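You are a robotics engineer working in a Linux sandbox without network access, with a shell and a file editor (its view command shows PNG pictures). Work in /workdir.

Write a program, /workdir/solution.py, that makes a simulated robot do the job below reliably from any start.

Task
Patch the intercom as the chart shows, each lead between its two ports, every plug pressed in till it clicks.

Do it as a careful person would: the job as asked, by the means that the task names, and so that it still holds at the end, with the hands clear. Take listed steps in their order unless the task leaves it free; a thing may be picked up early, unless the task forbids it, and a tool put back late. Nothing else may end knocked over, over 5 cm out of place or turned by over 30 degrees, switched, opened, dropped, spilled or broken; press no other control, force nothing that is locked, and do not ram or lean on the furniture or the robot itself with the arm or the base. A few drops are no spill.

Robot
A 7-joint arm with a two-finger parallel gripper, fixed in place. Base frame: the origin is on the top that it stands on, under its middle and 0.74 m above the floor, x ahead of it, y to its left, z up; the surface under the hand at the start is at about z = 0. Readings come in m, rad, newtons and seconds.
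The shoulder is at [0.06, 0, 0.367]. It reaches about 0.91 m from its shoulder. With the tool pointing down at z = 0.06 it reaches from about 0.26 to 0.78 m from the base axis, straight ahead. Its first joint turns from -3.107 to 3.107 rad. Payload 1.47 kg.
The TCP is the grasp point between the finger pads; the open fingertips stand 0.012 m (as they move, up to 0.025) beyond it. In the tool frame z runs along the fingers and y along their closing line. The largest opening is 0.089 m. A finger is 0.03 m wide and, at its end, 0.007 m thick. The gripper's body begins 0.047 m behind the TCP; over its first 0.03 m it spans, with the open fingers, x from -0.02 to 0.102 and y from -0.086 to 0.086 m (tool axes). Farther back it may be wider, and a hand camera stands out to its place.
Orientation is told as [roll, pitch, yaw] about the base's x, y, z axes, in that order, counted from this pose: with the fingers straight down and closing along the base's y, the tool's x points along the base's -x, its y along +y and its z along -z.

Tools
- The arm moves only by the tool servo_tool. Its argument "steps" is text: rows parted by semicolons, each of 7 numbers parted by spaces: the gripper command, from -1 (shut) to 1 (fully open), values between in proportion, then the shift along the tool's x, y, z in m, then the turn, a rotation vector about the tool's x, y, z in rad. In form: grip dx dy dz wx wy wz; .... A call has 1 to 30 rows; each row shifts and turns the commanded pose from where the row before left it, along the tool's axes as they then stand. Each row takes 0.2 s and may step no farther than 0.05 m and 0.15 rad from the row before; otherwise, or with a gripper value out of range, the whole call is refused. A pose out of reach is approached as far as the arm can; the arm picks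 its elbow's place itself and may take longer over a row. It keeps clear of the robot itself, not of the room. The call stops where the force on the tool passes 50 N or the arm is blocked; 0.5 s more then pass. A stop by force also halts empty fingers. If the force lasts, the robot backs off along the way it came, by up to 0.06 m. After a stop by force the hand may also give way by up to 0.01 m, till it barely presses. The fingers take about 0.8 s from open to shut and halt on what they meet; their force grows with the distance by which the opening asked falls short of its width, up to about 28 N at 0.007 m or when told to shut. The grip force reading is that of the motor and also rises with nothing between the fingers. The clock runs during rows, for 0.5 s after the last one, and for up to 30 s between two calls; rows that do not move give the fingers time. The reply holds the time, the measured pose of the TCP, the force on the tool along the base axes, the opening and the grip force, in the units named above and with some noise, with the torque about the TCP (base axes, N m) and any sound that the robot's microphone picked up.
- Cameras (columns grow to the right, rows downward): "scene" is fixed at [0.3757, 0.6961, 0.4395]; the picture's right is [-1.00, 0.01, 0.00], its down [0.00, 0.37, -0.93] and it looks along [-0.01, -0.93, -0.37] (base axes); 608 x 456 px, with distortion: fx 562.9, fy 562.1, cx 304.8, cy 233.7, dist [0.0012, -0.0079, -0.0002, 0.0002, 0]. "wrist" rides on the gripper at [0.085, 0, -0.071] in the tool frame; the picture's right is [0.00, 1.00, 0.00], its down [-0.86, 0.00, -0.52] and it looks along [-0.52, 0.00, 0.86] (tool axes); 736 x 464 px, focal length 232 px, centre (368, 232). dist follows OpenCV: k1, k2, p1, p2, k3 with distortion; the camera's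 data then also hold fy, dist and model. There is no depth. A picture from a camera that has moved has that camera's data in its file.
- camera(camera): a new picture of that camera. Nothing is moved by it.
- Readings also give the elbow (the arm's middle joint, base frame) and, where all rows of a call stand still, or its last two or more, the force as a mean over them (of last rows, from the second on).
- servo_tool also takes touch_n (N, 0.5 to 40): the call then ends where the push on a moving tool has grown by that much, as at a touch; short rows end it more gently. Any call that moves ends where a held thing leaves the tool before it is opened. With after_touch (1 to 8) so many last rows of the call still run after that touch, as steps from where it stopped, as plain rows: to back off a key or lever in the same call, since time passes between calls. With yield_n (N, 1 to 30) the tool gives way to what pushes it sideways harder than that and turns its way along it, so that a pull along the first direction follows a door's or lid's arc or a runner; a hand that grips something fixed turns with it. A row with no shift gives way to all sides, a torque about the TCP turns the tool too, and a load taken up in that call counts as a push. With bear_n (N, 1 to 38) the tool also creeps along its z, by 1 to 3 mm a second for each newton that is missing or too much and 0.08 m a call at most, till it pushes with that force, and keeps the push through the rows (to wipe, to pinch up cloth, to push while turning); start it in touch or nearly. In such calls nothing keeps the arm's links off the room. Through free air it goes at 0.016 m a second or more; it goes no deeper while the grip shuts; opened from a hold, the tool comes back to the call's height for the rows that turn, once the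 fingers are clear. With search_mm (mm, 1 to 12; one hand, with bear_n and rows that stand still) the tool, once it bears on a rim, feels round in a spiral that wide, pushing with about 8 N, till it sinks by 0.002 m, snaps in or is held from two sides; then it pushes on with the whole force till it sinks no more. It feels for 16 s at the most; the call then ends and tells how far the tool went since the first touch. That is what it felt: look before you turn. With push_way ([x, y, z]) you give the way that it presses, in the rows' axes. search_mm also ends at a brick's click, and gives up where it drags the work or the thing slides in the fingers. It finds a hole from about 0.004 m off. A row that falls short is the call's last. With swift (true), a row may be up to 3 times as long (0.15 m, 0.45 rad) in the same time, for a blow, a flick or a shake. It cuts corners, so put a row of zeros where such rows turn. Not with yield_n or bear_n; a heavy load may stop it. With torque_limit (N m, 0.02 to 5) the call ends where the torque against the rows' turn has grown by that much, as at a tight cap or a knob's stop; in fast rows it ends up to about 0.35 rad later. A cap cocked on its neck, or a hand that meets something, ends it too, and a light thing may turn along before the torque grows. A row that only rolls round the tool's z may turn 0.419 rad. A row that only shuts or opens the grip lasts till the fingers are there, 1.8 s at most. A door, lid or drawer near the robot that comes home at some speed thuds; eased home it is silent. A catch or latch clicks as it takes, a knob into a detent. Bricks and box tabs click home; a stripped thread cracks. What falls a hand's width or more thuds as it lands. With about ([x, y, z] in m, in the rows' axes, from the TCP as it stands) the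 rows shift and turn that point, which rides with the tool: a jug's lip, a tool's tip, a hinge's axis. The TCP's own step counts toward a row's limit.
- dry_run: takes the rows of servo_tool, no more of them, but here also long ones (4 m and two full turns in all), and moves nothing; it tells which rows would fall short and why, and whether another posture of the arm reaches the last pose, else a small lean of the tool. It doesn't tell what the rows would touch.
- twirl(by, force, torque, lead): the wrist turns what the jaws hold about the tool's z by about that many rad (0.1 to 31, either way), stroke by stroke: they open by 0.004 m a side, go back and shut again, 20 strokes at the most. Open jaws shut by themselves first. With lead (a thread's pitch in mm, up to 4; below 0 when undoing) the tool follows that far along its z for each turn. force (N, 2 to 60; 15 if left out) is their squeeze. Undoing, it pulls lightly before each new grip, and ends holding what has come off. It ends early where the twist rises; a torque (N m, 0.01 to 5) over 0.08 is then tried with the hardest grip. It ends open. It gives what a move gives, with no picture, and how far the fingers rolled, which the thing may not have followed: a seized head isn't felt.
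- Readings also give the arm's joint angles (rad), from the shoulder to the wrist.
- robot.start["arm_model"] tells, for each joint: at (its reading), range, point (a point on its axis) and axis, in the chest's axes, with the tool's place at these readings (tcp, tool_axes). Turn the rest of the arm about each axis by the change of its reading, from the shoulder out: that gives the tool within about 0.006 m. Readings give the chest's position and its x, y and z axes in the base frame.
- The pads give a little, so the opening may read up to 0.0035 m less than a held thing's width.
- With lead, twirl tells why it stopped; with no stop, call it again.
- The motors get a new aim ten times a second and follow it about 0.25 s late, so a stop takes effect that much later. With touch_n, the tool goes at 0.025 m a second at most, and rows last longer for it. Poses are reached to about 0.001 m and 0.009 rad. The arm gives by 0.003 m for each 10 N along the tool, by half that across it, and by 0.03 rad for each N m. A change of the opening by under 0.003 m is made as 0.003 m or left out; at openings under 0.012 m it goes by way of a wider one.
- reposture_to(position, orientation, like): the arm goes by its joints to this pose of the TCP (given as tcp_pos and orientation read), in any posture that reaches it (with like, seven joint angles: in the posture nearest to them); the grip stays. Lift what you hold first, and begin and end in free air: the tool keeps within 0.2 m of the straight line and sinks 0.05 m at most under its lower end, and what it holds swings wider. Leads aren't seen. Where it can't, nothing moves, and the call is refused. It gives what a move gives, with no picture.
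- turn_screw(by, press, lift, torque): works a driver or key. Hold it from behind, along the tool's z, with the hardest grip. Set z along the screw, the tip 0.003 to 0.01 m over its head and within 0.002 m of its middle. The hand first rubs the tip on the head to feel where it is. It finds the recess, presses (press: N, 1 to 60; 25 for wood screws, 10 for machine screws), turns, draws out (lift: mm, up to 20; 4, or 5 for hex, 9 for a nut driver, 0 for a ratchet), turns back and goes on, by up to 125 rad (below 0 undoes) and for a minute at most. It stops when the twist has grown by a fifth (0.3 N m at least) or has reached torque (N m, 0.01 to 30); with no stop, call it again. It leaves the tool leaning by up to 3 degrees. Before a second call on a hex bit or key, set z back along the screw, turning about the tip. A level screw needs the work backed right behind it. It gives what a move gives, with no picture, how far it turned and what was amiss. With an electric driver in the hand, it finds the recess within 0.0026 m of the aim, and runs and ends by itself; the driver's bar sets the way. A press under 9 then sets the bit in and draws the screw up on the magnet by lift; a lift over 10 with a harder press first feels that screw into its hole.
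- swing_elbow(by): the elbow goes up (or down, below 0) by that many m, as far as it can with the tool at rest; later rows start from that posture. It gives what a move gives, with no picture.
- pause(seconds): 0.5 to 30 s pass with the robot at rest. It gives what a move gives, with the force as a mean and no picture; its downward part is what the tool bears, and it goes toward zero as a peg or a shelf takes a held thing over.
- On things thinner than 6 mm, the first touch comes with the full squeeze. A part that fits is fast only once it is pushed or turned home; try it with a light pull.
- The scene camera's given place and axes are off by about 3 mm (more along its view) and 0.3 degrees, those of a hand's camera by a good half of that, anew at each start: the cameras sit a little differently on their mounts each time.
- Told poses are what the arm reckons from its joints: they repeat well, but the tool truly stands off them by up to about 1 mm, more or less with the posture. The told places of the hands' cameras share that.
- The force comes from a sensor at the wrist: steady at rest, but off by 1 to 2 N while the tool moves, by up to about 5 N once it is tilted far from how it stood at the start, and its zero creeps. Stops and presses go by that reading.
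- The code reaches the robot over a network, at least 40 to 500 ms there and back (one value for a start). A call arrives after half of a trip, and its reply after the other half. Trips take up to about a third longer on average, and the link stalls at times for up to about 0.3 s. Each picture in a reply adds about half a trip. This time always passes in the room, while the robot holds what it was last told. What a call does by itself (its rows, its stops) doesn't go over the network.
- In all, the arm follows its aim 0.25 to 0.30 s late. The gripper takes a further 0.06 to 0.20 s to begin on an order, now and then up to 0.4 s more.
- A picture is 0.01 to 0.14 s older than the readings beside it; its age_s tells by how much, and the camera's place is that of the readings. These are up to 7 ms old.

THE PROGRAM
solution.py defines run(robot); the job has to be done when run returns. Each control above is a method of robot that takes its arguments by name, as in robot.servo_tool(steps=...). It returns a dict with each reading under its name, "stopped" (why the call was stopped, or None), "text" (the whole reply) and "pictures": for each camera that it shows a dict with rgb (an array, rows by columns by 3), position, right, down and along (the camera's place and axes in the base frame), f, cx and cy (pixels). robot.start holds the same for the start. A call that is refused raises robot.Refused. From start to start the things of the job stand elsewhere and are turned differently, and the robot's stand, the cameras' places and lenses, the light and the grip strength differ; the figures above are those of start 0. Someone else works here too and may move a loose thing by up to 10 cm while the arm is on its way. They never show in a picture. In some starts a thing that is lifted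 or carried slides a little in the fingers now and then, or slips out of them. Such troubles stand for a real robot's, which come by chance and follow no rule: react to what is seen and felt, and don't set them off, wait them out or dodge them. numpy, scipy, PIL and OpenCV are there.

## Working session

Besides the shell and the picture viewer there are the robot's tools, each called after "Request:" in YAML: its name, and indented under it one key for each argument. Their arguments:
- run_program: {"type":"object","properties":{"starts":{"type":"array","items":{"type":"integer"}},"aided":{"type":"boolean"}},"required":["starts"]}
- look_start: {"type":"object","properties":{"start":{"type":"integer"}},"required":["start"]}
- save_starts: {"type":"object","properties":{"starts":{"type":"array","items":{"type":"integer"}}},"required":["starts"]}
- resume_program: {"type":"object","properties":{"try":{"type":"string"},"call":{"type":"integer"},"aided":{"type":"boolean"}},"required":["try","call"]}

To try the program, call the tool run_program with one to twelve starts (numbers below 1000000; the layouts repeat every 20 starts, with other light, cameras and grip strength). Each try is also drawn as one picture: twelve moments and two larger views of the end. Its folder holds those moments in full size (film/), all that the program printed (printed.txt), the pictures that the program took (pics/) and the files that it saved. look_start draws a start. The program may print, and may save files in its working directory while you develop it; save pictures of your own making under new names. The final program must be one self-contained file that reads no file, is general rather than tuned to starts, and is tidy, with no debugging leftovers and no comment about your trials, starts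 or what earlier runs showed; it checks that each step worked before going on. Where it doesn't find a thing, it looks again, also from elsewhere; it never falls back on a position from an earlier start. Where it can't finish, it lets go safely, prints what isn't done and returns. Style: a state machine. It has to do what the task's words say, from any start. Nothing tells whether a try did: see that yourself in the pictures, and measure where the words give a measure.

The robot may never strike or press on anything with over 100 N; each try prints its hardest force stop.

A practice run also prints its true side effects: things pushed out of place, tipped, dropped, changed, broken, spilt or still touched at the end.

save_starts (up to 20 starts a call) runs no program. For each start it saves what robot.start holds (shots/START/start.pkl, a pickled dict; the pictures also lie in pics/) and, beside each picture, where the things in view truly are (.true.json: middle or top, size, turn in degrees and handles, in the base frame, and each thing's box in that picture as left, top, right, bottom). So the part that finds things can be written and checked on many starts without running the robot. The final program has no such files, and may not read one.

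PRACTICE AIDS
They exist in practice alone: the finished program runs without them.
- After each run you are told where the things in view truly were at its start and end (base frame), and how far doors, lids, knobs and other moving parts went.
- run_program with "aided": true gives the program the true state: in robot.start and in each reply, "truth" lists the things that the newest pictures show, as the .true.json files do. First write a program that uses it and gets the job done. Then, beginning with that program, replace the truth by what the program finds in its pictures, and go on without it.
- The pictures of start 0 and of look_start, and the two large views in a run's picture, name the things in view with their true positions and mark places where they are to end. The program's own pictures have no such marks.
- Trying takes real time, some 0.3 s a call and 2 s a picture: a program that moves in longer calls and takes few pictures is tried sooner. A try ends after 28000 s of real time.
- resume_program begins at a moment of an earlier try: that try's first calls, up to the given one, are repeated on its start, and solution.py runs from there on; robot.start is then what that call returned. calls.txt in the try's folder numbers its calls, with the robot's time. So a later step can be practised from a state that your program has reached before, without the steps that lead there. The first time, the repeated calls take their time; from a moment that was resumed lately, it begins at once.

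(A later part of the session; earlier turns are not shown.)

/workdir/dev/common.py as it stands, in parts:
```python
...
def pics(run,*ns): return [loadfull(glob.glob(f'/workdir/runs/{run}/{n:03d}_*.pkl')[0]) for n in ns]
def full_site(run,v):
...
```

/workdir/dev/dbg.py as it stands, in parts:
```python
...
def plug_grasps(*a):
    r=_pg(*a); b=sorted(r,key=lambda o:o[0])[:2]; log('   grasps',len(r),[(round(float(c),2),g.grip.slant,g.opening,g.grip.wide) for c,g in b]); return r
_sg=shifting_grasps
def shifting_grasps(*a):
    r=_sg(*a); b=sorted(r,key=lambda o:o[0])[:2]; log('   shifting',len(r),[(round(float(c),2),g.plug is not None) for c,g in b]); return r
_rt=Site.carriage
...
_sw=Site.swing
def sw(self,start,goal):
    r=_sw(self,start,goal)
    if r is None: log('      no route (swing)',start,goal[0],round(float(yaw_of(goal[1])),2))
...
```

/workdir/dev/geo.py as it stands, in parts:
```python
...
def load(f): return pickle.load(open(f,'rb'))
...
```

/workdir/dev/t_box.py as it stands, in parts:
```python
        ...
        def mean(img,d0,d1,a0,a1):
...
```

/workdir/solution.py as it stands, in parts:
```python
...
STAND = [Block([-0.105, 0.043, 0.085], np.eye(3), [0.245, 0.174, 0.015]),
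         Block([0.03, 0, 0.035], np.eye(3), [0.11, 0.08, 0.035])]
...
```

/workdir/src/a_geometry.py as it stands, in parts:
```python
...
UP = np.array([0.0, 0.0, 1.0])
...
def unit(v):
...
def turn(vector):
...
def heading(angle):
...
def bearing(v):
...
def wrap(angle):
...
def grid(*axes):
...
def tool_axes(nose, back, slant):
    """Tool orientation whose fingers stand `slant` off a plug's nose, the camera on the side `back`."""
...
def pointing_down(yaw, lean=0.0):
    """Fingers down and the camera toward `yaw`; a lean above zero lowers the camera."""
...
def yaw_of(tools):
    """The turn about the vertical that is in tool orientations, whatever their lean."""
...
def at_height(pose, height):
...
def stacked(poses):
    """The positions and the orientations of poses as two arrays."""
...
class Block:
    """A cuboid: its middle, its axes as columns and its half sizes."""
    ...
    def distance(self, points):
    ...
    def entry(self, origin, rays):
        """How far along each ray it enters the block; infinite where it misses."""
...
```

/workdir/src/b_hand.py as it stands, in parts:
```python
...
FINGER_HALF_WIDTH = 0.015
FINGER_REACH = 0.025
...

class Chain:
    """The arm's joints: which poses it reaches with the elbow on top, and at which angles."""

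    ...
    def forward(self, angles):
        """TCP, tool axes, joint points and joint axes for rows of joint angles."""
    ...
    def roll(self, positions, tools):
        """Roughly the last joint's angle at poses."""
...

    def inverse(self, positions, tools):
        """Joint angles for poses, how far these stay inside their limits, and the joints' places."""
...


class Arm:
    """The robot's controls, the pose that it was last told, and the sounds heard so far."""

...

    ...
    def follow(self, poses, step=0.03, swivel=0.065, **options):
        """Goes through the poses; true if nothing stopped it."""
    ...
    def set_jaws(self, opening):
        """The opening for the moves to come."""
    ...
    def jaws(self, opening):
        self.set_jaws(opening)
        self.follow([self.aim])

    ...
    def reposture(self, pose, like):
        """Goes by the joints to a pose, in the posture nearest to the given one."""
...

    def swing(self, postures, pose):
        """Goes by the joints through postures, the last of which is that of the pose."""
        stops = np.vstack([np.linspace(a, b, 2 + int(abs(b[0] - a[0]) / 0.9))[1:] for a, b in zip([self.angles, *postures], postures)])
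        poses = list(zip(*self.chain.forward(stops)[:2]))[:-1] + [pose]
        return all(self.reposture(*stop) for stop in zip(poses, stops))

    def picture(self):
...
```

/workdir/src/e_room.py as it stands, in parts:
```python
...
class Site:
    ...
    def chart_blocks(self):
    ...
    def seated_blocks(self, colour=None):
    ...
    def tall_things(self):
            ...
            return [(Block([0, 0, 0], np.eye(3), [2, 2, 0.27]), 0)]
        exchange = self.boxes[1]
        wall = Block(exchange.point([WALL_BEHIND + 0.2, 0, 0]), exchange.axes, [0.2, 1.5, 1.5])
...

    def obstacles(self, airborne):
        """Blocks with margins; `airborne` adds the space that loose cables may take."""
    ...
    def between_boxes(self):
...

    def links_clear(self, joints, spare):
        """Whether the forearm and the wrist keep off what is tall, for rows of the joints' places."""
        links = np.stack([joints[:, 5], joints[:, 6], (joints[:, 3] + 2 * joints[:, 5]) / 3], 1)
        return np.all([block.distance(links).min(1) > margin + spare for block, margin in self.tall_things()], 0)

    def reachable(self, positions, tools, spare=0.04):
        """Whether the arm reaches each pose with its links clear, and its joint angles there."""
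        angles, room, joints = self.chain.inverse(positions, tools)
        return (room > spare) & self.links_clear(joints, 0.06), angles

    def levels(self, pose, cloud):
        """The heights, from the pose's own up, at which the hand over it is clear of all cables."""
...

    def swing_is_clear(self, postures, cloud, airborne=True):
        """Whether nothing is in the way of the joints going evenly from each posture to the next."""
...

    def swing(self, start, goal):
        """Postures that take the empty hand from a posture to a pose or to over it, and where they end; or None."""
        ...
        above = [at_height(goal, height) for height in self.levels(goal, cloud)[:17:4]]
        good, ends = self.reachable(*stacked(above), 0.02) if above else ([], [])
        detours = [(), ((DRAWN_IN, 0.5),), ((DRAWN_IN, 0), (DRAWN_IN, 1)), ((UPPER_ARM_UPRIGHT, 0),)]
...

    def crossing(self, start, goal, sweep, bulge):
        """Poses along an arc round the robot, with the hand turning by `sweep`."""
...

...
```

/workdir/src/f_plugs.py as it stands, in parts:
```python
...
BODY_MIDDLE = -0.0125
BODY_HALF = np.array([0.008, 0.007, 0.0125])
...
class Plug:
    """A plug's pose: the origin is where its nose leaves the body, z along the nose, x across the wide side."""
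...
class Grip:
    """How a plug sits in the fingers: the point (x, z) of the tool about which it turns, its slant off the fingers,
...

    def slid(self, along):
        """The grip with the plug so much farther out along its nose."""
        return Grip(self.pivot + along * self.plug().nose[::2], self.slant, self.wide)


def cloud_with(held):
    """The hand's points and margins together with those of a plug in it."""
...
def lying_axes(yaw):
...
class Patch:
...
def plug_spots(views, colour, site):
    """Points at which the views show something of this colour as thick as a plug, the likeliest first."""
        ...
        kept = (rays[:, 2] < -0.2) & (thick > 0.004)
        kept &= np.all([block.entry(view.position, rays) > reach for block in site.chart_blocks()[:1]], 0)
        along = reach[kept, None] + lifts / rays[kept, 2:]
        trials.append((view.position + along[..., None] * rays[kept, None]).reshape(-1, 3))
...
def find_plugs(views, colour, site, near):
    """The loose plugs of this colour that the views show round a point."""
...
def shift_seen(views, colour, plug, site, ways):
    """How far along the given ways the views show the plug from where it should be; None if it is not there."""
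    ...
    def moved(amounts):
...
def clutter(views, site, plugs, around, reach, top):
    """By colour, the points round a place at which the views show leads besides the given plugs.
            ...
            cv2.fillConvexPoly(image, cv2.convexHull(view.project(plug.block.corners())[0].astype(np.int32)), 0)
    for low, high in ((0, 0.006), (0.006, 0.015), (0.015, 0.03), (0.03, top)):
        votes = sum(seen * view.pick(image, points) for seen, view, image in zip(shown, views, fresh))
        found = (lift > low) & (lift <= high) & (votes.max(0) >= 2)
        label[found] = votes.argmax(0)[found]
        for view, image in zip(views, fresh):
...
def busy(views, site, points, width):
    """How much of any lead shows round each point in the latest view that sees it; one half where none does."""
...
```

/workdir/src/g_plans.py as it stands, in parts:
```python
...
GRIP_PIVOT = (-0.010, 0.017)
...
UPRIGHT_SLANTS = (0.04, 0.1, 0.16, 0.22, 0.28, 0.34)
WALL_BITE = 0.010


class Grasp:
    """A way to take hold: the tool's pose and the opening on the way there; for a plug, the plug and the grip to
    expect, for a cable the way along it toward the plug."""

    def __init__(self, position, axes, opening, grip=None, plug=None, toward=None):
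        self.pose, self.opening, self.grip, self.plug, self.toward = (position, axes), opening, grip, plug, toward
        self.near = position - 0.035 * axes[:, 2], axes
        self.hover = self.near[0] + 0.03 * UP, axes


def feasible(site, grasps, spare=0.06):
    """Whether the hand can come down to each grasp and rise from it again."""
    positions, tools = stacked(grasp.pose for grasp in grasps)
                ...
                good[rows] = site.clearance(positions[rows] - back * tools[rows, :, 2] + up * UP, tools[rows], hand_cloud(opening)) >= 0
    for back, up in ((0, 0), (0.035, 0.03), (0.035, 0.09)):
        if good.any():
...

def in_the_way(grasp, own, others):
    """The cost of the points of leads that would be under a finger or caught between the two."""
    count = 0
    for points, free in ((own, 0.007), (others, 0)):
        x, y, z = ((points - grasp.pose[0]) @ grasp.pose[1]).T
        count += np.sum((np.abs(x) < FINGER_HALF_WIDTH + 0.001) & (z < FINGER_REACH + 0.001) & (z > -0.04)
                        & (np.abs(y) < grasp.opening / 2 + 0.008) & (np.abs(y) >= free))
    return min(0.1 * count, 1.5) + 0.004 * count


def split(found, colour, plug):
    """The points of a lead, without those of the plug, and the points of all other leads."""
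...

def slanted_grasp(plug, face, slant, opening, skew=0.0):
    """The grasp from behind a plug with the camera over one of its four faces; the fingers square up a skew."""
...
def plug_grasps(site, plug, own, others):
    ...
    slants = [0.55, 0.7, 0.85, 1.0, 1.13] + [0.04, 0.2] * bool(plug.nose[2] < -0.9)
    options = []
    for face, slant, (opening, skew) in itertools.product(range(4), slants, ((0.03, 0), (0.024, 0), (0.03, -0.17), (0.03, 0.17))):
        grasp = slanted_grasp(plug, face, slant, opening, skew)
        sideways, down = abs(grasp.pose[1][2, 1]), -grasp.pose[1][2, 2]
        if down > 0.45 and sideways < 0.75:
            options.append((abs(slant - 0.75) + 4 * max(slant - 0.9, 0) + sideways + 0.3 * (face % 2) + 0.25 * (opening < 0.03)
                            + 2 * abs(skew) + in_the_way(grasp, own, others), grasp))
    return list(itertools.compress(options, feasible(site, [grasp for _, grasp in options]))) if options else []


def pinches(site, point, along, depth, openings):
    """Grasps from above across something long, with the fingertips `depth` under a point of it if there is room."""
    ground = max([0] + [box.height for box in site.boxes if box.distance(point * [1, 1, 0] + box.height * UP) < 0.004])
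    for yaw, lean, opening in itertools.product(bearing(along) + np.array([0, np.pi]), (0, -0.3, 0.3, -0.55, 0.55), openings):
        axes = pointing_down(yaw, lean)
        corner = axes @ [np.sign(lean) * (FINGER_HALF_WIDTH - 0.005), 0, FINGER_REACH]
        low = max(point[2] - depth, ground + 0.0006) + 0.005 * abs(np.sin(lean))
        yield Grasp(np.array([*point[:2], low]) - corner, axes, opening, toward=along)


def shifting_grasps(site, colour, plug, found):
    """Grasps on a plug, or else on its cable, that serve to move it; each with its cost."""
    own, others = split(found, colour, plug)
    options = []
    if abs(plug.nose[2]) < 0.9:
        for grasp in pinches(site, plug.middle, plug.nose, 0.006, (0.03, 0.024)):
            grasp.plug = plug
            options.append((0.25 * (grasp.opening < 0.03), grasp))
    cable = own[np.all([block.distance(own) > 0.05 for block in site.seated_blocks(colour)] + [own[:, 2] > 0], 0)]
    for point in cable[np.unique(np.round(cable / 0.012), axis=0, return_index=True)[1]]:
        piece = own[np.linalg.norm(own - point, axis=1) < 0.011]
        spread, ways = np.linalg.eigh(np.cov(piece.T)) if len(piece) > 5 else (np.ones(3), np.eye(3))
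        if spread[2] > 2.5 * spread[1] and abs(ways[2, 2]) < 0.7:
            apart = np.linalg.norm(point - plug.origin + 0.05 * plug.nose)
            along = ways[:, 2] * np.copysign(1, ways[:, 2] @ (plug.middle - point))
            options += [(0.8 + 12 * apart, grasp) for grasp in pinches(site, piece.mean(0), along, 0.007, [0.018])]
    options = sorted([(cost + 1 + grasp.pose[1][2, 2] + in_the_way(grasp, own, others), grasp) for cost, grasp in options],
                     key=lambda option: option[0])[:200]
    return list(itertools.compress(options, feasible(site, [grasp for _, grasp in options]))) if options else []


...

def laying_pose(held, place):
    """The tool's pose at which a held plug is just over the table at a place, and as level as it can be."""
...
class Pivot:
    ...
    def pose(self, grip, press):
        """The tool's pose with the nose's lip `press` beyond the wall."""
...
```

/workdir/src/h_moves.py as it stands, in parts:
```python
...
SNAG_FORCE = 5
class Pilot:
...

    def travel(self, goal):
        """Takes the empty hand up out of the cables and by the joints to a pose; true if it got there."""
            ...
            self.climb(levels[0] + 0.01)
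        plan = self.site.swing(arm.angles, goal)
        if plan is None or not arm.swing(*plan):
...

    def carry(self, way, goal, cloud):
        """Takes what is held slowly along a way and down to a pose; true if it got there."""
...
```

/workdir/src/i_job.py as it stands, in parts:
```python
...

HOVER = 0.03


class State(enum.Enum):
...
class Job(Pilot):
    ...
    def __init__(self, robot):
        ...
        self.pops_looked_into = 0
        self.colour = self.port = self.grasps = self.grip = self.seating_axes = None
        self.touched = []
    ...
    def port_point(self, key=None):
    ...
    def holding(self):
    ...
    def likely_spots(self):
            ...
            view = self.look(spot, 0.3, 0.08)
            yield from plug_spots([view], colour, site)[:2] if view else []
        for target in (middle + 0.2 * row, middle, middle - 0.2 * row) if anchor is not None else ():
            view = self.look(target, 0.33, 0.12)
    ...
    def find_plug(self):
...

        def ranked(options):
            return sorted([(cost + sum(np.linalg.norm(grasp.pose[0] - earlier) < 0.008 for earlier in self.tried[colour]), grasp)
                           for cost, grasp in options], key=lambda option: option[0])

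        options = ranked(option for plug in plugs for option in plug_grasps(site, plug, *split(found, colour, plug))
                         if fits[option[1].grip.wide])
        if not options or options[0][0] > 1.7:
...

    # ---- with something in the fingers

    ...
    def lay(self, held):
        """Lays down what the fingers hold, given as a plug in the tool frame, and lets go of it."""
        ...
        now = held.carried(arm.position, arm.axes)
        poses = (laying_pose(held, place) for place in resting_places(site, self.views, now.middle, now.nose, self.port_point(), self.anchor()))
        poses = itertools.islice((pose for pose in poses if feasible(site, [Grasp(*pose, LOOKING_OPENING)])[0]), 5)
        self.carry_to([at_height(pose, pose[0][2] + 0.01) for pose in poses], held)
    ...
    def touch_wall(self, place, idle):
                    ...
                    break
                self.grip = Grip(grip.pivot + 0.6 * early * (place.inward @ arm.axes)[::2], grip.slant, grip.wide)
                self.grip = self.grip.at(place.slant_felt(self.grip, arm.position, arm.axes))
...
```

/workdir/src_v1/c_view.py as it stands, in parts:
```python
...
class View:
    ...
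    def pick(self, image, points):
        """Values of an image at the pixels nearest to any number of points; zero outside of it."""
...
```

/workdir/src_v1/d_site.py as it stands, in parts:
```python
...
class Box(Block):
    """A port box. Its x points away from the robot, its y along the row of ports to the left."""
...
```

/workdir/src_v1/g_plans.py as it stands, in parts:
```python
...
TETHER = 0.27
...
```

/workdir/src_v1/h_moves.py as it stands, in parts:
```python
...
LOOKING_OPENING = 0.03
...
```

```bash
cd /workdir; cat > dev/ed.py <<'E'
def sub(f,a,b):
    f='/workdir/src/'+f; s=open(f).read(); assert s.count(a)==1,(f,a[:80],s.count(a)); open(f,'w').write(s.replace(a,b))
def between(f,a,z,b):
    f='/workdir/src/'+f; s=open(f).read(); assert s.count(a)==1,(f,a[:80],s.count(a)); i=s.index(a); j=s.index(z,i); open(f,'w').write(s[:i]+b+s[j:])
E
cd dev; python3 - <<'E'
from ed import *
sub('f_plugs.py','''        kept &= np.all([block.entry(view.position, rays) > reach for block in site.chart_blocks()[:1]], 0)
''','''        kept &= np.all([block.entry(view.position, rays) > reach for block in site.chart_blocks()[:1] + site.seated_blocks(colour)], 0)
''')
sub('f_plugs.py','''    for low, high in ((0, 0.006), (0.006, 0.015), (0.015, 0.03), (0.03, top)):
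        votes = sum(seen * view.pick(image, points) for seen, view, image in zip(shown, views, fresh))
        found = (lift > low) & (lift <= high) & (votes.max(0) >= 2)
''','''    screened = (lift < 0.0045) & np.any([plug.block.distance(points) < 0.01 for plug in plugs], 0)
    for low, high in ((0, 0.0045), (0.0045, 0.015), (0.015, 0.03), (0.03, top)):
        votes = sum(seen * view.pick(image, points) for seen, view, image in zip(shown, views, fresh))
        found = (lift > low) & (lift <= high) & (votes.max(0) >= 2 - screened)
''')
sub('f_plugs.py','''    def slid(self, along):
        """The grip with the plug so much farther out along its nose."""
        return Grip(self.pivot + along * self.plug().nose[::2], self.slant, self.wide)
''','''    def moved(self, by):
        """The grip with the plug shifted by a vector of the tool frame."""
        return Grip(self.pivot + by[::2], self.slant, self.wide)

    def slid(self, along):
        return self.moved(along * self.plug().nose)
''')
between('g_plans.py','class Grasp:','def feasible','''class Grasp:
    """A way to take hold: the tool's pose and the opening on the way there. If it is on a plug that can then be stood
    up, the grip to expect; if it is on a cable, the way along that toward the plug."""

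    def __init__(self, position, axes, opening, grip=None, toward=None):
        self.pose, self.opening, self.grip, self.toward, self.plug = (position, axes), opening, grip, toward, None
        self.near = position - 0.035 * axes[:, 2], axes
        self.hover = self.near[0] + 0.03 * UP, axes


''')
between('g_plans.py','def in_the_way','def split','''def in_the_way(grasp, own, others):
    """The cost of the points of leads that would be under a finger or caught between the two."""
    count = 0
    for points, free, weight in ((own, 0.007, 1), (others, 0, 2)):
        x, y, z = ((points - grasp.pose[0]) @ grasp.pose[1]).T
        count += weight * np.sum((np.abs(x) < FINGER_HALF_WIDTH + 0.002) & (z < FINGER_REACH + 0.002) & (z > -0.04)
                                 & (np.abs(y) < grasp.opening / 2 + 0.008) & (np.abs(y) >= free))
    return min(0.1 * count, 1.5) + 0.004 * count


''')
between('g_plans.py','def slanted_grasp','def laying_pose','''def slanted_grasp(plug, face, slant, opening=0.03, skew=0.0, floor=0.0007):
    """The grasp from behind a plug with the camera over one of its four faces and the fingertips above a floor.

    The fingers square up a skew as they shut."""
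    back = plug.axes[:, 1 - face % 2] * (1 if face < 2 else -1)
    grip, axes = Grip(GRIP_PIVOT, slant, face % 2 == 0), tool_axes(turn(skew * back) @ plug.nose, back, slant)
    position = plug.middle - axes @ grip.plug().middle
    tips = position + grid((-FINGER_HALF_WIDTH, FINGER_HALF_WIDTH), (-opening / 2 - 0.007, opening / 2 + 0.007), [FINGER_REACH]) @ axes.T
    lift = np.clip(floor - tips[:, 2].min(), 0, 0.0045) * UP
    return Grasp(position + lift, axes, opening, grip.moved(-lift @ axes))


def plug_grasps(site, plug, own, others):
    """Grasps after which the plug can be stood up, each with its cost."""
    slants = [0.55, 0.7, 0.85, 1.0, 1.13] + [0.04, 0.2] * bool(plug.nose[2] < -0.9)
    manners = {(0.03, 0): 0, (0.024, 0): 0.25, (0.03, -0.17): 0.35, (0.03, 0.17): 0.35, (0.027, 0, OVER_CABLES): 0.55}
    options = []
    for face, slant, manner in itertools.product(range(4), slants, manners):
        grasp = slanted_grasp(plug, face, slant, *manner)
        sideways, down = abs(grasp.pose[1][2, 1]), -grasp.pose[1][2, 2]
        if down > 0.45 and sideways < 0.75:
            options.append((abs(slant - 0.75) + 4 * max(slant - 0.9, 0) + sideways + 0.3 * (face % 2) + manners[manner]
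                            + in_the_way(grasp, own, others), grasp))
    return list(itertools.compress(options, feasible(site, [grasp for _, grasp in options]))) if options else []


def pinches(site, point, along, depth, opening):
    """Grasps from above across something long, with the fingertips `depth` under a point of it if there is room."""
    ground = max([0] + [box.height for box in site.boxes if box.distance(point * [1, 1, 0] + box.height * UP) < 0.004])
    for yaw, lean in itertools.product(bearing(along) + np.array([0, np.pi]), (0, -0.3, 0.3, -0.55, 0.55)):
        axes = pointing_down(yaw, lean)
        corner = axes @ [np.sign(lean) * (FINGER_HALF_WIDTH - 0.005), 0, FINGER_REACH]
        low = max(point[2] - depth, ground + 0.0006) + 0.005 * abs(np.sin(lean))
        yield Grasp(np.array([*point[:2], low]) - corner, axes, opening)


def shifting_grasps(site, colour, plug, found):
    """Grasps on a plug, or else on its cable, that serve to move it; each with its cost."""
    own, others = split(found, colour, plug)
    manners = {(0.006, 0.03): 0, (0.006, 0.024): 0.25, (0.0015, 0.027): 0.3} if abs(plug.nose[2]) < 0.9 else {}
    options = [(cost, grasp) for manner, cost in manners.items() for grasp in pinches(site, plug.middle, plug.nose, *manner)]
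    cable = own[np.all([block.distance(own) > 0.05 for block in site.seated_blocks(colour)] + [plug.block.distance(own) > 0.014], 0)]
    for point in cable[np.unique(np.round(cable / 0.012), axis=0, return_index=True)[1]]:
        piece = own[np.linalg.norm(own - point, axis=1) < 0.011]
        spread, ways = np.linalg.eigh(np.cov(piece.T)) if len(piece) > 5 else (np.ones(3), np.eye(3))
        if spread[2] > 2.5 * spread[1] and abs(ways[2, 2]) < 0.7:
            for grasp in pinches(site, piece.mean(0), ways[:, 2], 0.007, 0.018):
                grasp.toward = ways[:, 2] * np.copysign(1, ways[:, 2] @ (plug.middle - point))
                options.append((0.8 + 12 * np.linalg.norm(point - plug.origin + 0.055 * plug.nose), grasp))
    options = sorted([(cost + 1 + grasp.pose[1][2, 2] + 0.05 * abs(site.chain.roll(*grasp.pose)) + in_the_way(grasp, own, others), grasp)
                      for cost, grasp in options], key=lambda option: option[0])[:200]
    return list(itertools.compress(options, feasible(site, [grasp for _, grasp in options]))) if options else []


def resting_places(site, views, now, port, anchor):
    """Plugs as they could lie on open table, easy to grasp and with the cable drawn out behind; the handiest first."""
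    polar = grid(np.arange(0.2, 0.62, 0.025), np.arange(-2.0, 2.0, 0.07))
    spots = site.chain.foot + polar[:, :1] * np.array([heading(angle) for angle in polar[:, 1]]) + BODY_HALF[1] * UP
    solid = site.boxes + STAND + site.chart_blocks() + [Block(site.between_boxes(), site.boxes[0].axes, [0.1, 0.135, 1])]
    kept = np.all([block.distance(spots * [1, 1, 0] + min(block.middle[2], 0.1) * UP) > 0.05 for block in solid], 0)
    kept &= np.linalg.norm(spots - (port if anchor is None else anchor), axis=1) < (0.45 if anchor is None else TETHER + 0.01)
    tail, length = (now.middle - 0.16 * now.nose, 0.18) if anchor is None else (anchor, TETHER)
    spots, options = spots[kept], []
    for spot, crowded in zip(spots, busy(views, site, spots, 0.045)):
        cost = 0.6 * np.linalg.norm(spot - now.middle) + 0.4 * np.linalg.norm(spot - port) + 0.3 * crowded
        cost += 1.5 * max(length - np.linalg.norm(spot - tail), 0)
        for bend in (0, -0.35, 0.35, -0.7, 0.7, -1.1, 1.1, -1.57, 1.57):
            yaw = bearing(spot - tail) + bend
            options.append((cost + 0.2 * bend ** 2 + 0.04 * abs(wrap(yaw - bearing(now.nose))), spot, yaw))
    options.sort(key=lambda option: option[0])
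    for first in range(0, min(len(options), 900), 30):
        plugs = [Plug(spot - BODY_MIDDLE * axes[:, 2], axes) for _, spot, yaw in options[first:first + 30]
                 for axes in map(lying_axes, yaw + np.array([0, -0.3, 0.3]))]
        good = feasible(site, [slanted_grasp(plug, 0, 0.85) for plug in plugs], 0.12).reshape(-1, 3).all(1)
        yield from itertools.compress(plugs[::3], good)


''')
sub('g_plans.py','''WALL_BITE = 0.010
''','''WALL_BITE = 0.010
OVER_CABLES = 0.0054
''')
between('i_job.py','        options = ranked(option for plug in plugs for option in plug_grasps','    # ---- with something in the fingers','''        options = []
        for plug in plugs:
            options += self.rated(plug, [option for option in plug_grasps(site, plug, *split(found, colour, plug)) if fits[option[1].grip.wide]])
        if min((cost for cost, _ in options), default=np.inf) > DETOUR_COST:
            for plug in plugs:
                options += self.rated(plug, [(cost + DETOUR_COST, grasp) for cost, grasp in shifting_grasps(site, colour, plug, found)])
        options.sort(key=lambda option: option[0])
        self.grasps = [grasp for cost, grasp in options if cost < options[0][0] + 1]
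        return State.GRASP if options else State.CHOOSE

    def rated(self, plug, options):
        """Grasps for a plug, the dearer for each one like it that has come to nothing."""
        for cost, grasp in options:
            grasp.plug = plug
            yield cost + sum(np.linalg.norm(grasp.pose[0] - earlier) < 0.008 for earlier in self.tried[self.colour]), grasp

    def still_there(self, plug):
        view = self.picture()
        across = np.linalg.svd(unit(plug.middle - view.position)[None])[2][1:]
        shift = shift_seen([view], self.colour, plug, self.site, across)
        return shift is not None and np.linalg.norm(shift) < 0.004

    def grasp(self):
        """Shuts the fingers by the first of the planned grasps that the hand gets to, and tells by their opening what they hold."""
        arm = self.arm
        grasp = next((grasp for grasp in self.grasps[:12] if self.travel(grasp.hover)), None)
        self.tried[self.colour].append((grasp or self.grasps[0]).pose[0])
        if grasp is None or grasp.toward is None and not self.still_there(grasp.plug):
            return State.CHOOSE
        arm.set_jaws(grasp.opening)
        arm.follow([grasp.near, grasp.pose], step=0.004, touch_n=5)
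        short = (grasp.pose[0] - arm.position) @ arm.axes
        if np.linalg.norm(short) < 0.007:
            calm = arm.jaws(0)
            plug = Plug((grasp.plug.origin - arm.position) @ arm.axes, arm.axes.T @ grasp.plug.axes)
            if grasp.grip is not None and calm and np.linalg.norm(short) < 0.003 and 0.0125 < arm.opening < 0.017:
                self.grip = Grip(grasp.grip.pivot + short[::2], grasp.grip.slant, arm.opening > 0.015)
                return State.STAND_UP
            if calm and self.holding() and arm.opening < 0.0225 and np.linalg.norm(plug.middle) < 0.05:
                self.load = plug
                return State.MOVE_LEAD
            if grasp.toward is not None and 0.001 < arm.opening < 0.0085:
                self.load = Plug(np.array([0, 0, FINGER_REACH - 0.008]), arm.axes.T @ lying_axes(bearing(grasp.toward)))
                return State.MOVE_LEAD
            arm.jaws(grasp.opening)
        arm.follow([grasp.near, grasp.hover], touch_n=SNAG_FORCE)
        arm.jaws(LOOKING_OPENING)
        return State.CHOOSE

    def move_lead(self):
        """Takes a plug that cannot be stood up as it is held, or its cable, to open table."""
        self.lay(self.load)
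        return State.FIND_PLUG if self.rounds[State.MOVE_LEAD] < 2 else State.CHOOSE

''')
sub('i_job.py','''
        def ranked(options):
            return sorted([(cost + sum(np.linalg.norm(grasp.pose[0] - earlier) < 0.008 for earlier in self.tried[colour]), grasp)
                           for cost, grasp in options], key=lambda option: option[0])

''','')
sub('i_job.py','HOVER = 0.03\n','HOVER = 0.03\nDETOUR_COST = 1.7\n')
sub('i_job.py','self.grasps = self.grip = self.seating_axes','self.grasps = self.grip = self.load = self.seating_axes')
sub('i_job.py','self.views, now.middle, now.nose, self.port_point()','self.views, now, self.port_point()')
sub('i_job.py','''            yield from plug_spots([view], colour, site)[:2] if view else []
        for target''','''            yield from sorted(plug_spots([view], colour, site)[:3] if view else [], key=lambda seen: np.linalg.norm(seen - spot))
        for target''')
sub('i_job.py','''self.grip = Grip(grip.pivot + 0.6 * early * (place.inward @ arm.axes)[::2], grip.slant, grip.wide)''','''self.grip = grip.moved(0.6 * early * place.inward @ arm.axes)''')
sub('b_hand.py','''        self.set_jaws(opening)
        self.follow([self.aim])''','''        self.set_jaws(opening)
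        return self.follow([self.aim])''')
E
sed -i 's/\[(round(float(c),2),g.plug is not None) for c,g in b\]/[(round(float(c),2),g.toward is None) for c,g in b]/' dbg.py
python3 t_cl.py 017_start7 11 12 13; cat > t_pl.py <<'E'
from common import *
run=sys.argv[1]; V=pics(run,*map(int,sys.argv[2:])); col=V[0].raw['colour']; site=full_site(run,V[0])
sp=plug_spots(V,col,site); P=find_plugs(V,col,site,sp[0]); F=clutter(V,site,P,P[0].middle,.1,.1)
for p in P:
    t=time.time(); r=sorted(plug_grasps(site,p,*split(F,col,p)),key=lambda o:o[0]); print(p.middle,p.nose,time.time()-t,[(round(float(c),2),g.grip.slant,g.opening,g.grip.wide,(g.grip.pivot*1000).round(1)) for c,g in r[:4]])
    t=time.time(); r=sorted(shifting_grasps(site,col,p,F),key=lambda o:o[0]); print('  shift',time.time()-t,[(round(float(c),2),g.opening,g.toward is None) for c,g in r[:4]])
    anc=next((site.boxes[b].ports[k] for (b,k),c in site.seated.items() if c==col),None)
    t=time.time(); print('  rest',anc,[(q.middle[:2].round(2),q.nose[:2].round(1)) for q in itertools.islice(resting_places(site,V,p,site.between_boxes(),anc),3)],time.time()-t)
E
python3 t_pl.py 017_start7 11 12 13; python3 t_pl.py 017_start4 23 24 25;  python3 t_pl.py 017_start4 11 12 13
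```

```text
0.18129992485046387 {'red': 0, 'orange': 0, 'yellow': 0, 'green': 272, 'blue': 88} [array([0.164, 0.062, 0.241]), array([-0.117,  0.086,  0.175]), array([-0.051, -0.058,  0.198])]
[ 0.291 -0.476  0.008] [-0.999 -0.008 -0.042] 0.11061763763427734 [(0.35, 0.7, 0.03, False, array([-10.,  17.])), (0.4, 0.85, 0.03, False, array([-10.,  17.])), (0.5, 0.55, 0.03, False, array([-10.,  17.])), (0.6, 0.7, 0.024, False, array([-10.,  17.]))]
  shift 0.5472114086151123 [(0.06, 0.03, True), (0.1, 0.03, True), (0.1, 0.03, True), (0.11, 0.03, True)]
  rest None [(array([ 0.25, -0.44]), array([-1. ,  0.2])), (array([ 0.22, -0.45]), array([-1. ,  0.1])), (array([ 0.19, -0.46]), array([-1. ,  0.1]))] 0.24807500839233398
[ 0.291 -0.518  0.007] [-1.  0.  0.] 0.08148550987243652 [(0.6, 0.7, 0.027, True, array([-13.3,  19.8])), (0.65, 0.85, 0.027, True, array([-13. ,  20.4])), (0.87, 0.85, 0.03, True, array([-10.,  17.])), (0.88, 0.7, 0.03, True, array([-10.,  17.]))]
  shift 0.5116801261901855 [(0.36, 0.027, True), (0.4, 0.027, True), (0.4, 0.027, True), (0.41, 0.027, True)]
  rest None [(array([ 0.25, -0.44]), array([-0.9,  0.4])), (array([ 0.22, -0.45]), array([-1. ,  0.3])), (array([ 0.22, -0.45]), array([-1. , -0.1]))] 0.2497239112854004
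[ 0.212 -0.003  0.014] [-0.054  0.96  -0.273] 0.07671117782592773 []
  shift 0.13152527809143066 [(0.19, 0.03, True), (0.44, 0.024, True), (0.49, 0.027, True)]
  rest [ 0.25  -0.099  0.03 ] [(array([0.45, 0.07]), array([0.2, 1. ])), (array([0.45, 0.1 ]), array([0.1, 1. ])), (array([ 0.13, -0.34]), array([-1., -0.]))] 2.9804978370666504
[0.224 0.067 0.007] [-1.    -0.021  0.   ] 0.11653256416320801 []
  shift 0.2698676586151123 [(0.06, 0.03, True), (0.16, 0.03, True), (0.31, 0.024, True), (0.36, 0.027, True)]
  rest None [(array([0.29, 0.23]), array([-0.9,  0.3])), (array([0.37, 0.21]), array([-0.4,  0.9])), (array([ 0.41, -0.01]), array([-0.1, -1. ]))] 1.4237182140350342
[0.225 0.026 0.007] [-1.    -0.016  0.   ] 0.06411433219909668 []
  shift 0.2641932964324951 [(0.05, 0.03, True), (0.15, 0.03, True), (0.3, 0.024, True), (0.35, 0.027, True)]
  rest None [(array([0.37, 0.21]), array([-0.4,  0.9])), (array([0.41, 0.2 ]), array([-0.2,  1. ])), (array([0.3 , 0.22]), array([-0.9,  0.4]))] 1.251067876815796
```

```bash
cd /workdir/dev; cat > t_fm.py <<'E'
from common import *
s=pickle.load(open('/workdir/shots/4/start.pkl','rb')); ch=Chain(s); print(ch.limits.T)
for sl in (0.7,0.85,1.0):
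  print('slant',sl,' rel heading 0..180 step 15')
  for r in np.arange(.16,.62,.04):
    row=''
    for h in np.radians(np.arange(0,181,15)):
        ax=lying_axes(h); p=Plug(ch.foot+[r,0,.007]-BODY_MIDDLE*ax[:,2],ax); g=slanted_grasp(p,0,sl)
        P=np.array([g.pose[0],g.hover[0],g.hover[0]+.06*UP]); a,room,_=ch.inverse(P,np.tile(g.pose[1],(3,1,1)))
        if room.min()>.06: row+=' . '
        elif room.min()==-1: row+=' X '
        else:
            rm=np.minimum(a-ch.limits[:,0],ch.limits[:,1]-a); rm[:,1]=np.minimum(rm[:,1],a[:,1]+.75); rm[:,3]=np.minimum(rm[:,3],a[:,3]-.55); rm[:,4]=2-abs(a[:,4]); row+=f'J{rm.min(0).argmin()+1} '
    print(f'{r:.2f}',row)
E
python3 t_fm.py
```

```text
[[-3.054 -2.025 -3.054 -0.052 -3.054 -1.658 -3.054]
 [ 3.054  2.059  3.054  3.159  3.054  3.107  3.054]]
slant 0.7  rel heading 0..180 step 15
0.16  X  X J4 J4 J7 J7 J7 J7 J7 J7 J7 J7 J7 
0.20  X  X J4 J4 J7 J7 J7 J7 J7 J7 J7 J7 J7 
0.24 J6  X J4 J7 J7 J7 J7 J7 J7 J7 J7 J7 J7 
0.28 J6 J5 J5 J7 J7 J7 J7 J7  . J7 J7 J7 J7 
0.32 J6 J5 J5 J7 J7 J7  .  .  .  . J7 J7 J7 
0.36 J6 J5 J5 J7 J7  .  .  .  .  .  . J7 J7 
0.40  . J5 J5 J7  .  .  .  .  .  .  . J7 J7 
0.44  . J5 J5 J5  .  .  .  .  .  .  . J7 J7 
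0.48  . J5 J5  .  .  .  .  .  .  .  .  X  X 
0.52  . J5 J5  .  .  .  .  .  . J4  X  X  X 
0.56  . J5 J5  .  .  .  .  . J4  X  X  X  X 
0.60  . J5 J5  .  .  .  .  .  X  X  X  X  X 
slant 0.85  rel heading 0..180 step 15
0.16  X  X  X J4 J4 J7 J7 J7 J7 J7 J7 J7 J7 
0.20 J4  X  X J4 J7 J7 J7 J7 J7 J7 J7 J7 J7 
0.24 J6 J5 J5 J4 J7 J7 J7 J7 J7 J7 J7 J7 J7 
0.28 J4 J5 J5 J5 J7 J7 J7  .  .  . J7 J7 J7 
0.32 J4 J5 J5 J7 J7  .  .  .  .  . J7 J7 J7 
0.36 J4 J5 J5 J5  .  .  .  .  .  .  . J7 J7 
0.40  . J5 J5 J5  .  .  .  .  .  .  . J7 J7 
0.44  . J5 J5  .  .  .  .  .  .  .  . J7 J7 
0.48  . J5 J5  .  .  .  .  .  .  .  . J7 J7 
0.52  . J5 J5  .  .  .  .  .  .  .  .  X  X 
0.56  . J5 J5  .  .  .  .  .  . J4  X  X  X 
0.60  . J5 J5  .  .  .  .  .  X  X  X  X  X 
slant 1.0  rel heading 0..180 step 15
0.16 J2  X  X  X J4 J4  . J7 J7 J7 J7 J7 J7 
0.20 J4  X  X J2 J4 J7 J7 J7 J7 J7 J7 J7 J7 
0.24 J4 J5 J5 J5 J7 J7 J7 J7 J7 J7 J7 J7 J7 
0.28 J4 J5 J5 J5 J7 J7  .  .  .  . J7 J7 J7 
0.32 J4 J5 J5 J5  .  .  .  .  .  .  . J7 J7 
0.36 J4 J5 J5 J5  .  .  .  .  .  .  . J7 J7 
0.40  . J5 J5 J5  .  .  .  .  .  .  . J7 J7 
0.44  . J5 J5  .  .  .  .  .  .  .  . J7 J7 
0.48  . J5 J5  .  .  .  .  .  .  .  . J7 J7 
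0.52  . J5 J5  .  .  .  .  .  .  .  .  . J7 
0.56  . J5  .  .  .  .  .  .  .  .  . J4  X 
0.60  . J5  .  .  .  .  .  .  .  X  X  X  X 
```

```bash
cd /workdir/dev; cat > t_fm2.py <<'E'
from common import *
s=pickle.load(open('/workdir/shots/4/start.pkl','rb')); ch=Chain(s)
def inverse(self, positions, tools, j3, j5=0, j6=.9):
        out = positions - 0.25 * tools[:, :, 2] - self.foot
        angles = np.tile([0, 0.3, j3, 2.2, j5, j6, 0], (len(positions), 1))
        angles[:, 0] = np.arctan2(out[:, 1], out[:, 0])-j3
        angles[:, 6] = self.roll(positions, tools)+j5
        free = [0, 1, 3, 4, 5, 6]
        for _ in range(60):
            tcp, tool, points, axes = self.forward(angles)
            twist = Rotation.from_matrix(tools @ tool.transpose(0, 2, 1)).as_rotvec()
            error = np.hstack([positions - tcp, 0.3 * twist])
            if np.abs(error).max() < 2e-4: break
            rates = np.concatenate([np.cross(axes, tcp[:, None] - points), 0.3 * axes], -1)[:, free]
            step = np.linalg.solve(rates @ rates.transpose(0, 2, 1) + 1e-4 * np.eye(6), rates @ error[..., None])[..., 0]
            angles[:, free] += step / np.maximum(1, np.abs(step).max(1, keepdims=True) / 0.3)
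        angles[:, 6] = wrap(angles[:, 6])
        return angles, np.abs(error).max(1) < 2e-3, points
for r in (.24,.32,.44):
  for h in np.radians([0,15,30,45,60,90,120,150,180]):
    ax=lying_axes(h); p=Plug(ch.foot+[r,0,.007]-BODY_MIDDLE*ax[:,2],ax); g=slanted_grasp(p,0,.85); row=f'{r} {np.degrees(h):4.0f}'
    for j3 in (0,.6,-.6):
        a,ok,pt=inverse(ch,g.pose[0][None],g.pose[1][None],j3); row+=' | '+(' '.join(f'{x:4.1f}' for x in a[0,[1,3,4,5,6]]) if ok[0] else ' '*24)
    print(row)
E
python3 t_fm2.py
```

```text
0.24    0 |  1.4  2.9 -0.0 -1.9 -0.0 |                          |                         
0.24   15 |  0.4  3.0  2.7  1.0  2.9 |  0.6  3.0  2.7  0.7  2.4 |  0.6  3.1  2.8  1.2 -2.9
0.24   30 |  0.4  3.0  2.3  0.9  2.9 |  0.6  2.9  2.4  0.6  2.5 |  0.5  3.0  2.4  1.1 -3.1
0.24   45 |  0.4  2.9  2.0  0.8  2.9 |  0.5  2.8  2.0  0.5  2.8 |  0.5  2.9  2.0  1.1  3.1
0.24   60 |  0.4  2.8  1.7  0.7  3.0 |  0.5  2.8  1.6  0.4  3.0 |  0.5  2.8  1.8  1.0  3.1
0.24   90 |  0.5  2.7  1.1  0.7 -3.1 |  0.6  2.7  0.7  0.5 -2.8 |  0.6  2.6  1.3  1.0  3.1
0.24  120 |  0.5  2.5  0.6  0.8 -3.0 |  0.6  2.5  0.0  0.7 -2.6 |  0.6  2.5  1.0  1.1  3.0
0.24  150 |  0.6  2.4  0.3  0.9 -3.1 |  0.7  2.4 -0.3  0.9 -2.6 |  0.7  2.3  0.7  1.1  2.9
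0.24  180 |  0.6  2.3  0.0  0.9 -3.1 |  0.7  2.3 -0.5  1.0 -2.8 |  0.7  2.3  0.5  1.0  2.8
0.32    0 |  1.1  2.9 -0.0 -1.5 -0.0 |  1.4  2.9  0.0 -1.5 -0.9 |  1.4  2.9 -0.0 -1.5  0.9
0.32   15 |  0.4  2.8  2.8  0.8  3.1 |  0.6  2.8  2.8  0.7  2.6 |  0.5  2.9  2.8  1.0 -2.8
0.32   30 |  0.4  2.8  2.4  0.8  3.1 |  0.6  2.7  2.5  0.5  2.7 |  0.5  2.8  2.4  1.0 -2.9
0.32   45 |  0.5  2.7  2.0  0.7  3.1 |  0.6  2.6  2.0  0.4  2.9 |  0.5  2.7  2.1  1.0 -3.0
0.32   60 |  0.5  2.6  1.7  0.7 -3.1 |  0.6  2.6  1.6  0.4 -3.1 |  0.6  2.6  1.8  1.0 -3.0
0.32   90 |  0.5  2.4  1.1  0.8 -2.9 |  0.7  2.5  0.6  0.5 -2.6 |  0.7  2.4  1.3  1.1 -3.1
0.32  120 |  0.6  2.2  0.6  0.9 -2.9 |  0.8  2.3  0.0  0.8 -2.5 |  0.8  2.2  1.0  1.2  3.1
0.32  150 |  0.7  2.1  0.3  1.1 -3.0 |  0.8  2.1 -0.2  1.1 -2.6 |  0.8  2.0  0.7  1.3  3.0
0.32  180 |  0.7  2.0  0.0  1.1 -3.1 |  0.9  2.0 -0.5  1.2 -2.8 |  0.9  2.0  0.5  1.2  2.8
0.44    0 |  0.9  2.6 -0.0 -1.1 -0.0 |  1.1  2.6  0.2 -1.1 -0.6 |  1.1  2.6 -0.2 -1.1  0.6
0.44   15 |  0.5  2.4  2.7  0.6 -3.0 |  1.0  2.6 -0.0 -0.9 -0.8 |  0.7  2.5  2.6  0.8 -2.6
0.44   30 |  0.6  2.4  2.3  0.6 -3.0 |  0.7  2.3  2.5  0.3  2.9 |  0.7  2.5  2.3  0.9 -2.7
0.44   45 |  0.6  2.4  1.9  0.6 -2.9 |  0.7  2.3  1.9  0.3 -3.0 |  0.7  2.4  2.0  1.0 -2.7
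0.44   60 |  0.6  2.3  1.6  0.7 -2.8 |  0.7  2.3  1.3  0.3 -2.7 |  0.7  2.3  1.7  1.0 -2.7
0.44   90 |  0.7  2.1  1.0  0.9 -2.7 |  0.8  2.1  0.4  0.6 -2.3 |  0.8  2.0  1.3  1.2 -2.8
0.44  120 |  0.8  1.8  0.6  1.1 -2.7 |  1.0  1.8 -0.0  1.0 -2.4 |  1.0  1.7  1.0  1.4 -3.0
0.44  150 |  1.0  1.5  0.3  1.3 -2.9 |  1.1  1.5 -0.3  1.3 -2.6 |  1.1  1.5  0.7  1.5  3.1
0.44  180 |  1.0  1.4  0.0  1.4 -3.1 |  1.1  1.4 -0.5  1.5 -2.8 |  1.1  1.4  0.5  1.5  2.8
```

```bash
cd /workdir/dev; python3 - <<'E'
from ed import *
between('b_hand.py','    def inverse(self, positions, tools):','class Arm:','''    def settle(self, angles, free, positions, tools=None):
        """Turns the free joints till the TCP is at the positions, and the tool at the orientations if any are given.

        The angles, whether they got there, and the joints' places."""
        angles, weight = np.array(angles), 0 if tools is None else 0.3
        for _ in range(40):
            tcp, tool, points, axes = self.forward(angles)
            twist = Rotation.from_matrix((tool if tools is None else tools) @ tool.transpose(0, 2, 1)).as_rotvec()
            error = np.hstack([positions - tcp, weight * twist])
            if np.abs(error).max() < 2e-4:
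                break
            rates = np.concatenate([np.cross(axes, tcp[:, None] - points), weight * axes], -1)[:, free]
            step = np.linalg.solve(rates @ rates.transpose(0, 2, 1) + 1e-4 * np.eye(len(free)), rates @ error[..., None])[..., 0]
            angles[:, free] += step / np.maximum(1, np.abs(step).max(1, keepdims=True) / 0.3)
        return angles, np.abs(error).max(1) < 2e-3, points

    def inverse(self, positions, tools, style=USUAL):
        """Joint angles for poses, how far these stay inside their limits, and the joints' places."""
        (swivel, bend), out, roll = style, positions - 0.25 * tools[:, :, 2] - self.foot, self.roll(positions, tools)
        angles = np.tile([0, 0.4, swivel, 2.2, 0, 0.9 * bend, 0], (len(positions), 1))
        angles[:, 0] = np.arctan2(out[:, 1], out[:, 0]) - swivel
        angles[:, 6 if bend > 0 else 4] = roll
        angles, there, points = self.settle(angles, [0, 1, 3, 4, 5, 6], positions, tools)
        angles[:, 6] = wrap(angles[:, 6])
        _, shoulder, _, elbow, forearm, wrist, flange = angles.T
        room = np.column_stack([angles - self.limits[:, 0], self.limits[:, 1] - angles, shoulder + 0.75, elbow - 0.55,
                                2.2 - np.abs(forearm), bend * wrist - 0.05, 3.7 - np.abs(forearm + flange)])
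        return angles, np.where(there, room.min(1), -1.0), points


''')
sub('b_hand.py','''class Chain:
''','''# Styles of posture: how far the elbow is swung aside, and which way the wrist is bent.
USUAL = (0, 1)
STYLES = (USUAL, (0, -1), (0.55, 1), (-0.55, 1))


class Chain:
''')
sub('b_hand.py','''    def swing(self, postures, pose):
        """Goes by the joints through postures, the last of which is that of the pose."""''','''    def swing(self, postures, pose=None):
        """Goes by the joints through postures; the last may be given more exactly as a pose."""''')
sub('b_hand.py','''        poses = list(zip(*self.chain.forward(stops)[:2]))[:-1] + [pose]
        return all(self.reposture(*stop) for stop in zip(poses, stops))''','''        poses = list(zip(*self.chain.forward(stops)[:2]))
        return all(self.reposture(*stop) for stop in zip(poses[:-1] + [pose or poses[-1]], stops))''')
between('e_room.py','    def links_clear','    def levels','''    def links_clear(self, joints, spare):
        """Whether the forearm and the wrist keep off everything, for rows of the joints' places."""
        links = np.stack([joints[:, 5], joints[:, 6], (joints[:, 3] + 2 * joints[:, 5]) / 3], 1)
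        return np.all([block.distance(links).min(1) > min(margin, 0.05) + spare for block, margin in self.obstacles(False)], 0)

    def reachable(self, positions, tools, spare=0.04, style=USUAL):
        """Whether the arm reaches each pose with its links clear, and its joint angles there."""
        angles, room, joints = self.chain.inverse(positions, tools, style)
        return (room > spare) & self.links_clear(joints, 0.06), angles

''')
sub('e_room.py','def swing(self, start, goal):','def swing(self, start, goal, style):')
sub('e_room.py','self.reachable(*stacked(above), 0.02)','self.reachable(*stacked(above), 0.02, style)')
sub('e_room.py','''    def crossing(self''','''    def righting(self, start, cloud):
        """Postures that end in the usual one with the hand upright, while the TCP all but stays in place; or None."""
        chain = self.chain
        position = chain.forward(start[None])[0][0]
        out = (position - chain.foot) * [1, 1, 0]
        end = position + unit(out) * max(0.24 - np.linalg.norm(out), 0)
        goal = chain.inverse(end[None], pointing_down(bearing(out))[None])[0][0]
        goal[6] = np.clip(start[4] + start[6], -2.7, 2.7)
        count = 2 + int(np.abs(goal - start)[4:6].max() / 0.7)
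        postures, there, _ = chain.settle(np.linspace(start, goal, count)[1:], [0, 1, 3], np.linspace(position, end, count)[1:])
        return list(postures) if there.all() and self.swing_is_clear([start, *postures], cloud) else None

    def crossing(self''')
sub('g_plans.py','''self.pose, self.opening, self.grip, self.toward, self.plug = (position, axes), opening, grip, toward, None
''','''self.pose, self.opening, self.grip, self.toward = (position, axes), opening, grip, toward
        self.plug = self.style = None
''')
sub('g_plans.py','''def feasible(site, grasps, spare=0.06):
    """Whether the hand can come down to each grasp and rise from it again."""''','''def feasible(site, grasps, spare=0.08, styles=STYLES):
    """Whether the hand can come down to each grasp and rise from it again; notes in which style of posture."""''')
between('g_plans.py','    for back, up in ((0, 0), (0.035, 0.03), (0.035, 0.09)):','def in_the_way','''    for style in styles:
        rows = np.flatnonzero(good & [grasp.style is None for grasp in grasps])
        for back, up in ((0, 0), (0.035, 0.03), (0, 0.1)):
            if len(rows):
                rows = rows[site.reachable(positions[rows] - back * tools[rows, :, 2] + up * UP, tools[rows], spare, style)[0]]
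        for row in rows:
            grasps[row].style = style
    return np.array([grasp.style is not None for grasp in grasps])


''')
sub('h_moves.py','def travel(self, goal):','def travel(self, goal, style=USUAL):')
sub('h_moves.py','self.site.swing(arm.angles, goal)','self.site.swing(arm.angles, goal, style)')
sub('h_moves.py','''    def carry(self''','''    def lift(self, cloud):
        """Raises what has just been grasped and turns the hand upright; true if that was done."""
        arm, site = self.arm, self.site
        lowest = max([arm.aim[0][2] + 0.03] + [height for axes in (arm.aim[1], pointing_down(yaw_of(arm.aim[1])))
                                               for height in site.levels((arm.aim[0], axes), cloud)[:1]])
        for more in (0.005, 0.03, 0.06, 0.1):
            if not arm.follow([at_height(arm.aim, lowest + more)], touch_n=SNAG_FORCE):
                return False
            postures = site.righting(arm.angles, cloud)
            if postures:
                return arm.swing(postures)
        return False

    def carry(self''')
sub('i_job.py','self.travel(grasp.hover))','self.travel(grasp.hover, grasp.style))')
sub('i_job.py','feasible(site, [Grasp(*pose, LOOKING_OPENING)])[0]','feasible(site, [Grasp(*pose, LOOKING_OPENING)], styles=[USUAL])[0]')
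sub('i_job.py','''                return State.STAND_UP
            if calm and''','''                return State.STAND_UP if self.lift(cloud_with(plug)) else State.PUT_DOWN
            if calm and''')
sub('i_job.py','''        self.lay(self.load)
''','''        self.lift(cloud_with(self.load))
        self.lay(self.load)
''')
E
sed -i 's/def sw(self,start,goal):/def sw(self,start,goal,style):/; s/r=_sw(self,start,goal)/r=_sw(self,start,goal,style)/; s/g.opening,g.grip.wide) for/g.opening,g.grip.wide,g.style) for/' dbg.py
cat > t_fm.py <<'E'
from common import *
run='017_start4'; v=pics(run,12)[0]; site=full_site(run,v); ch=site.chain
site.boxes=[Box([.3,-.3,-.9],'room'),Box([.4,-.4,-.9],'exchange')]; site.chart=np.array([.5,-.5,-.9])
q0=ch.inverse(np.array([[.35,.2,.16]]),pointing_down(1.)[None])[0][0]; cl=cloud_with(Grip(GRIP_PIVOT,.7,True).plug())
for sl in (0.7,0.85):
  print('slant',sl,' rel heading 0..345 step 15')
  for r in np.arange(.2,.62,.06):
    row=''
    for h in np.radians(np.arange(0,360,15)):
        ax=lying_axes(h+.3); p=Plug(ch.foot+r*heading(.3)+.007*UP-BODY_MIDDLE*ax[:,2],ax); g=slanted_grasp(p,0,sl)
        if not feasible(site,[g])[0]: row+=' .   '; continue
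        sw=site.swing(q0,g.hover,g.style); rt='-'
        for k,more in enumerate((.005,.03,.06,.1)):
            q=ch.inverse(*stacked([at_height(g.pose,.09+more)]),g.style)[0][0]
            if site.righting(q,cl): rt=str(k); break
        row+='UFab'[STYLES.index(g.style)]+('-' if sw is None else str(len(sw[0])))+rt+'  '
    print(f'{r:.2f}',row)
E
python3 t_fm.py
```

```text
slant 0.7  rel heading 0..345 step 15
0.20  .    .    .    .    .    .   a11  a10  a10  a10  a10  a10   .   b10  b10  b10  b10  b10  b11   .    .    .    .    .   
0.26  .    .    .    .   F10   .   a11  a10  a10  a10  a10  a10  a10  b10  b10  b10  b10  b10  b11   .    .    .    .    .   
0.32  .    .    .   F10  F10  a10  a11  U10  U10  U10  a10  a10  a10  b10  b10  U10  U10  U10  b11  b10   .    .    .    .   
0.38  .   F10  F10  F10  F10  U10  U10  U10  U10  U10  U10  a10  a10  b10  U10  U10  U10  U10  U10  U10  F10  a10   .    .   
0.44 F10  F10  F10  F10  U10  U10  U10  U10  U10  U10  U10  a10  a10  b10  U10  U10  U10  U10  U10  U10  U10  F10  F10  F10  
0.50 F10  F10  F10  U10  U10  U10  U10  U10  U10  U10   .    .    .    .    .   U10  U10  U10  U10  U10  U10  U10  F10  F10  
0.56 F10  F10  F10  U10  U10  U10  U10  U10   .    .    .    .    .    .    .    .    .   U10  U10  U10  U10  U10  F10  F10  
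slant 0.85  rel heading 0..345 step 15
0.20  .    .    .    .    .    .   a10  a11  a11  a10  a10   .    .    .   b10  b10  b11  b11  b10   .    .    .    .    .   
0.26  .    .    .   F10  F10   .   a10  a11  a10  a10  a10  a10   .   b10  b10  b10  b10  b11  b10   .   F10  F10   .    .   
0.32  .    .   F10  F10  F10  a10  U10  U10  U10  U10  a10  a10  a10  b10  b10  U10  U10  U10  U10  b10  F10  F10  F10   .   
0.38 F10  F10  F10  F10  U10  U10  U10  U10  U10  U10  U10  a10  a10  b10  U10  U10  U10  U10  U10  U10  U10  F10  F10  F10  
0.44 F10  F10  F10  U10  U10  U10  U10  U11  U10  U10  U10  a10  a10  b10  U10  U10  U10  U11  U10  U10  U10  U10  F10  F10  
0.50 F10  F10  F10  U10  U10  U10  U10  U11  U10  U10  U10  a10  a10  b10  U10  U10  U10  U11  U10  U10  U10  U10  F10  F10  
0.56 F10  F10  F10  U10  U10  U10  U10  U11  U10   .    .    .    .    .    .    .   U10  U11  U10  U10  U10  U10  F10  F10  
```

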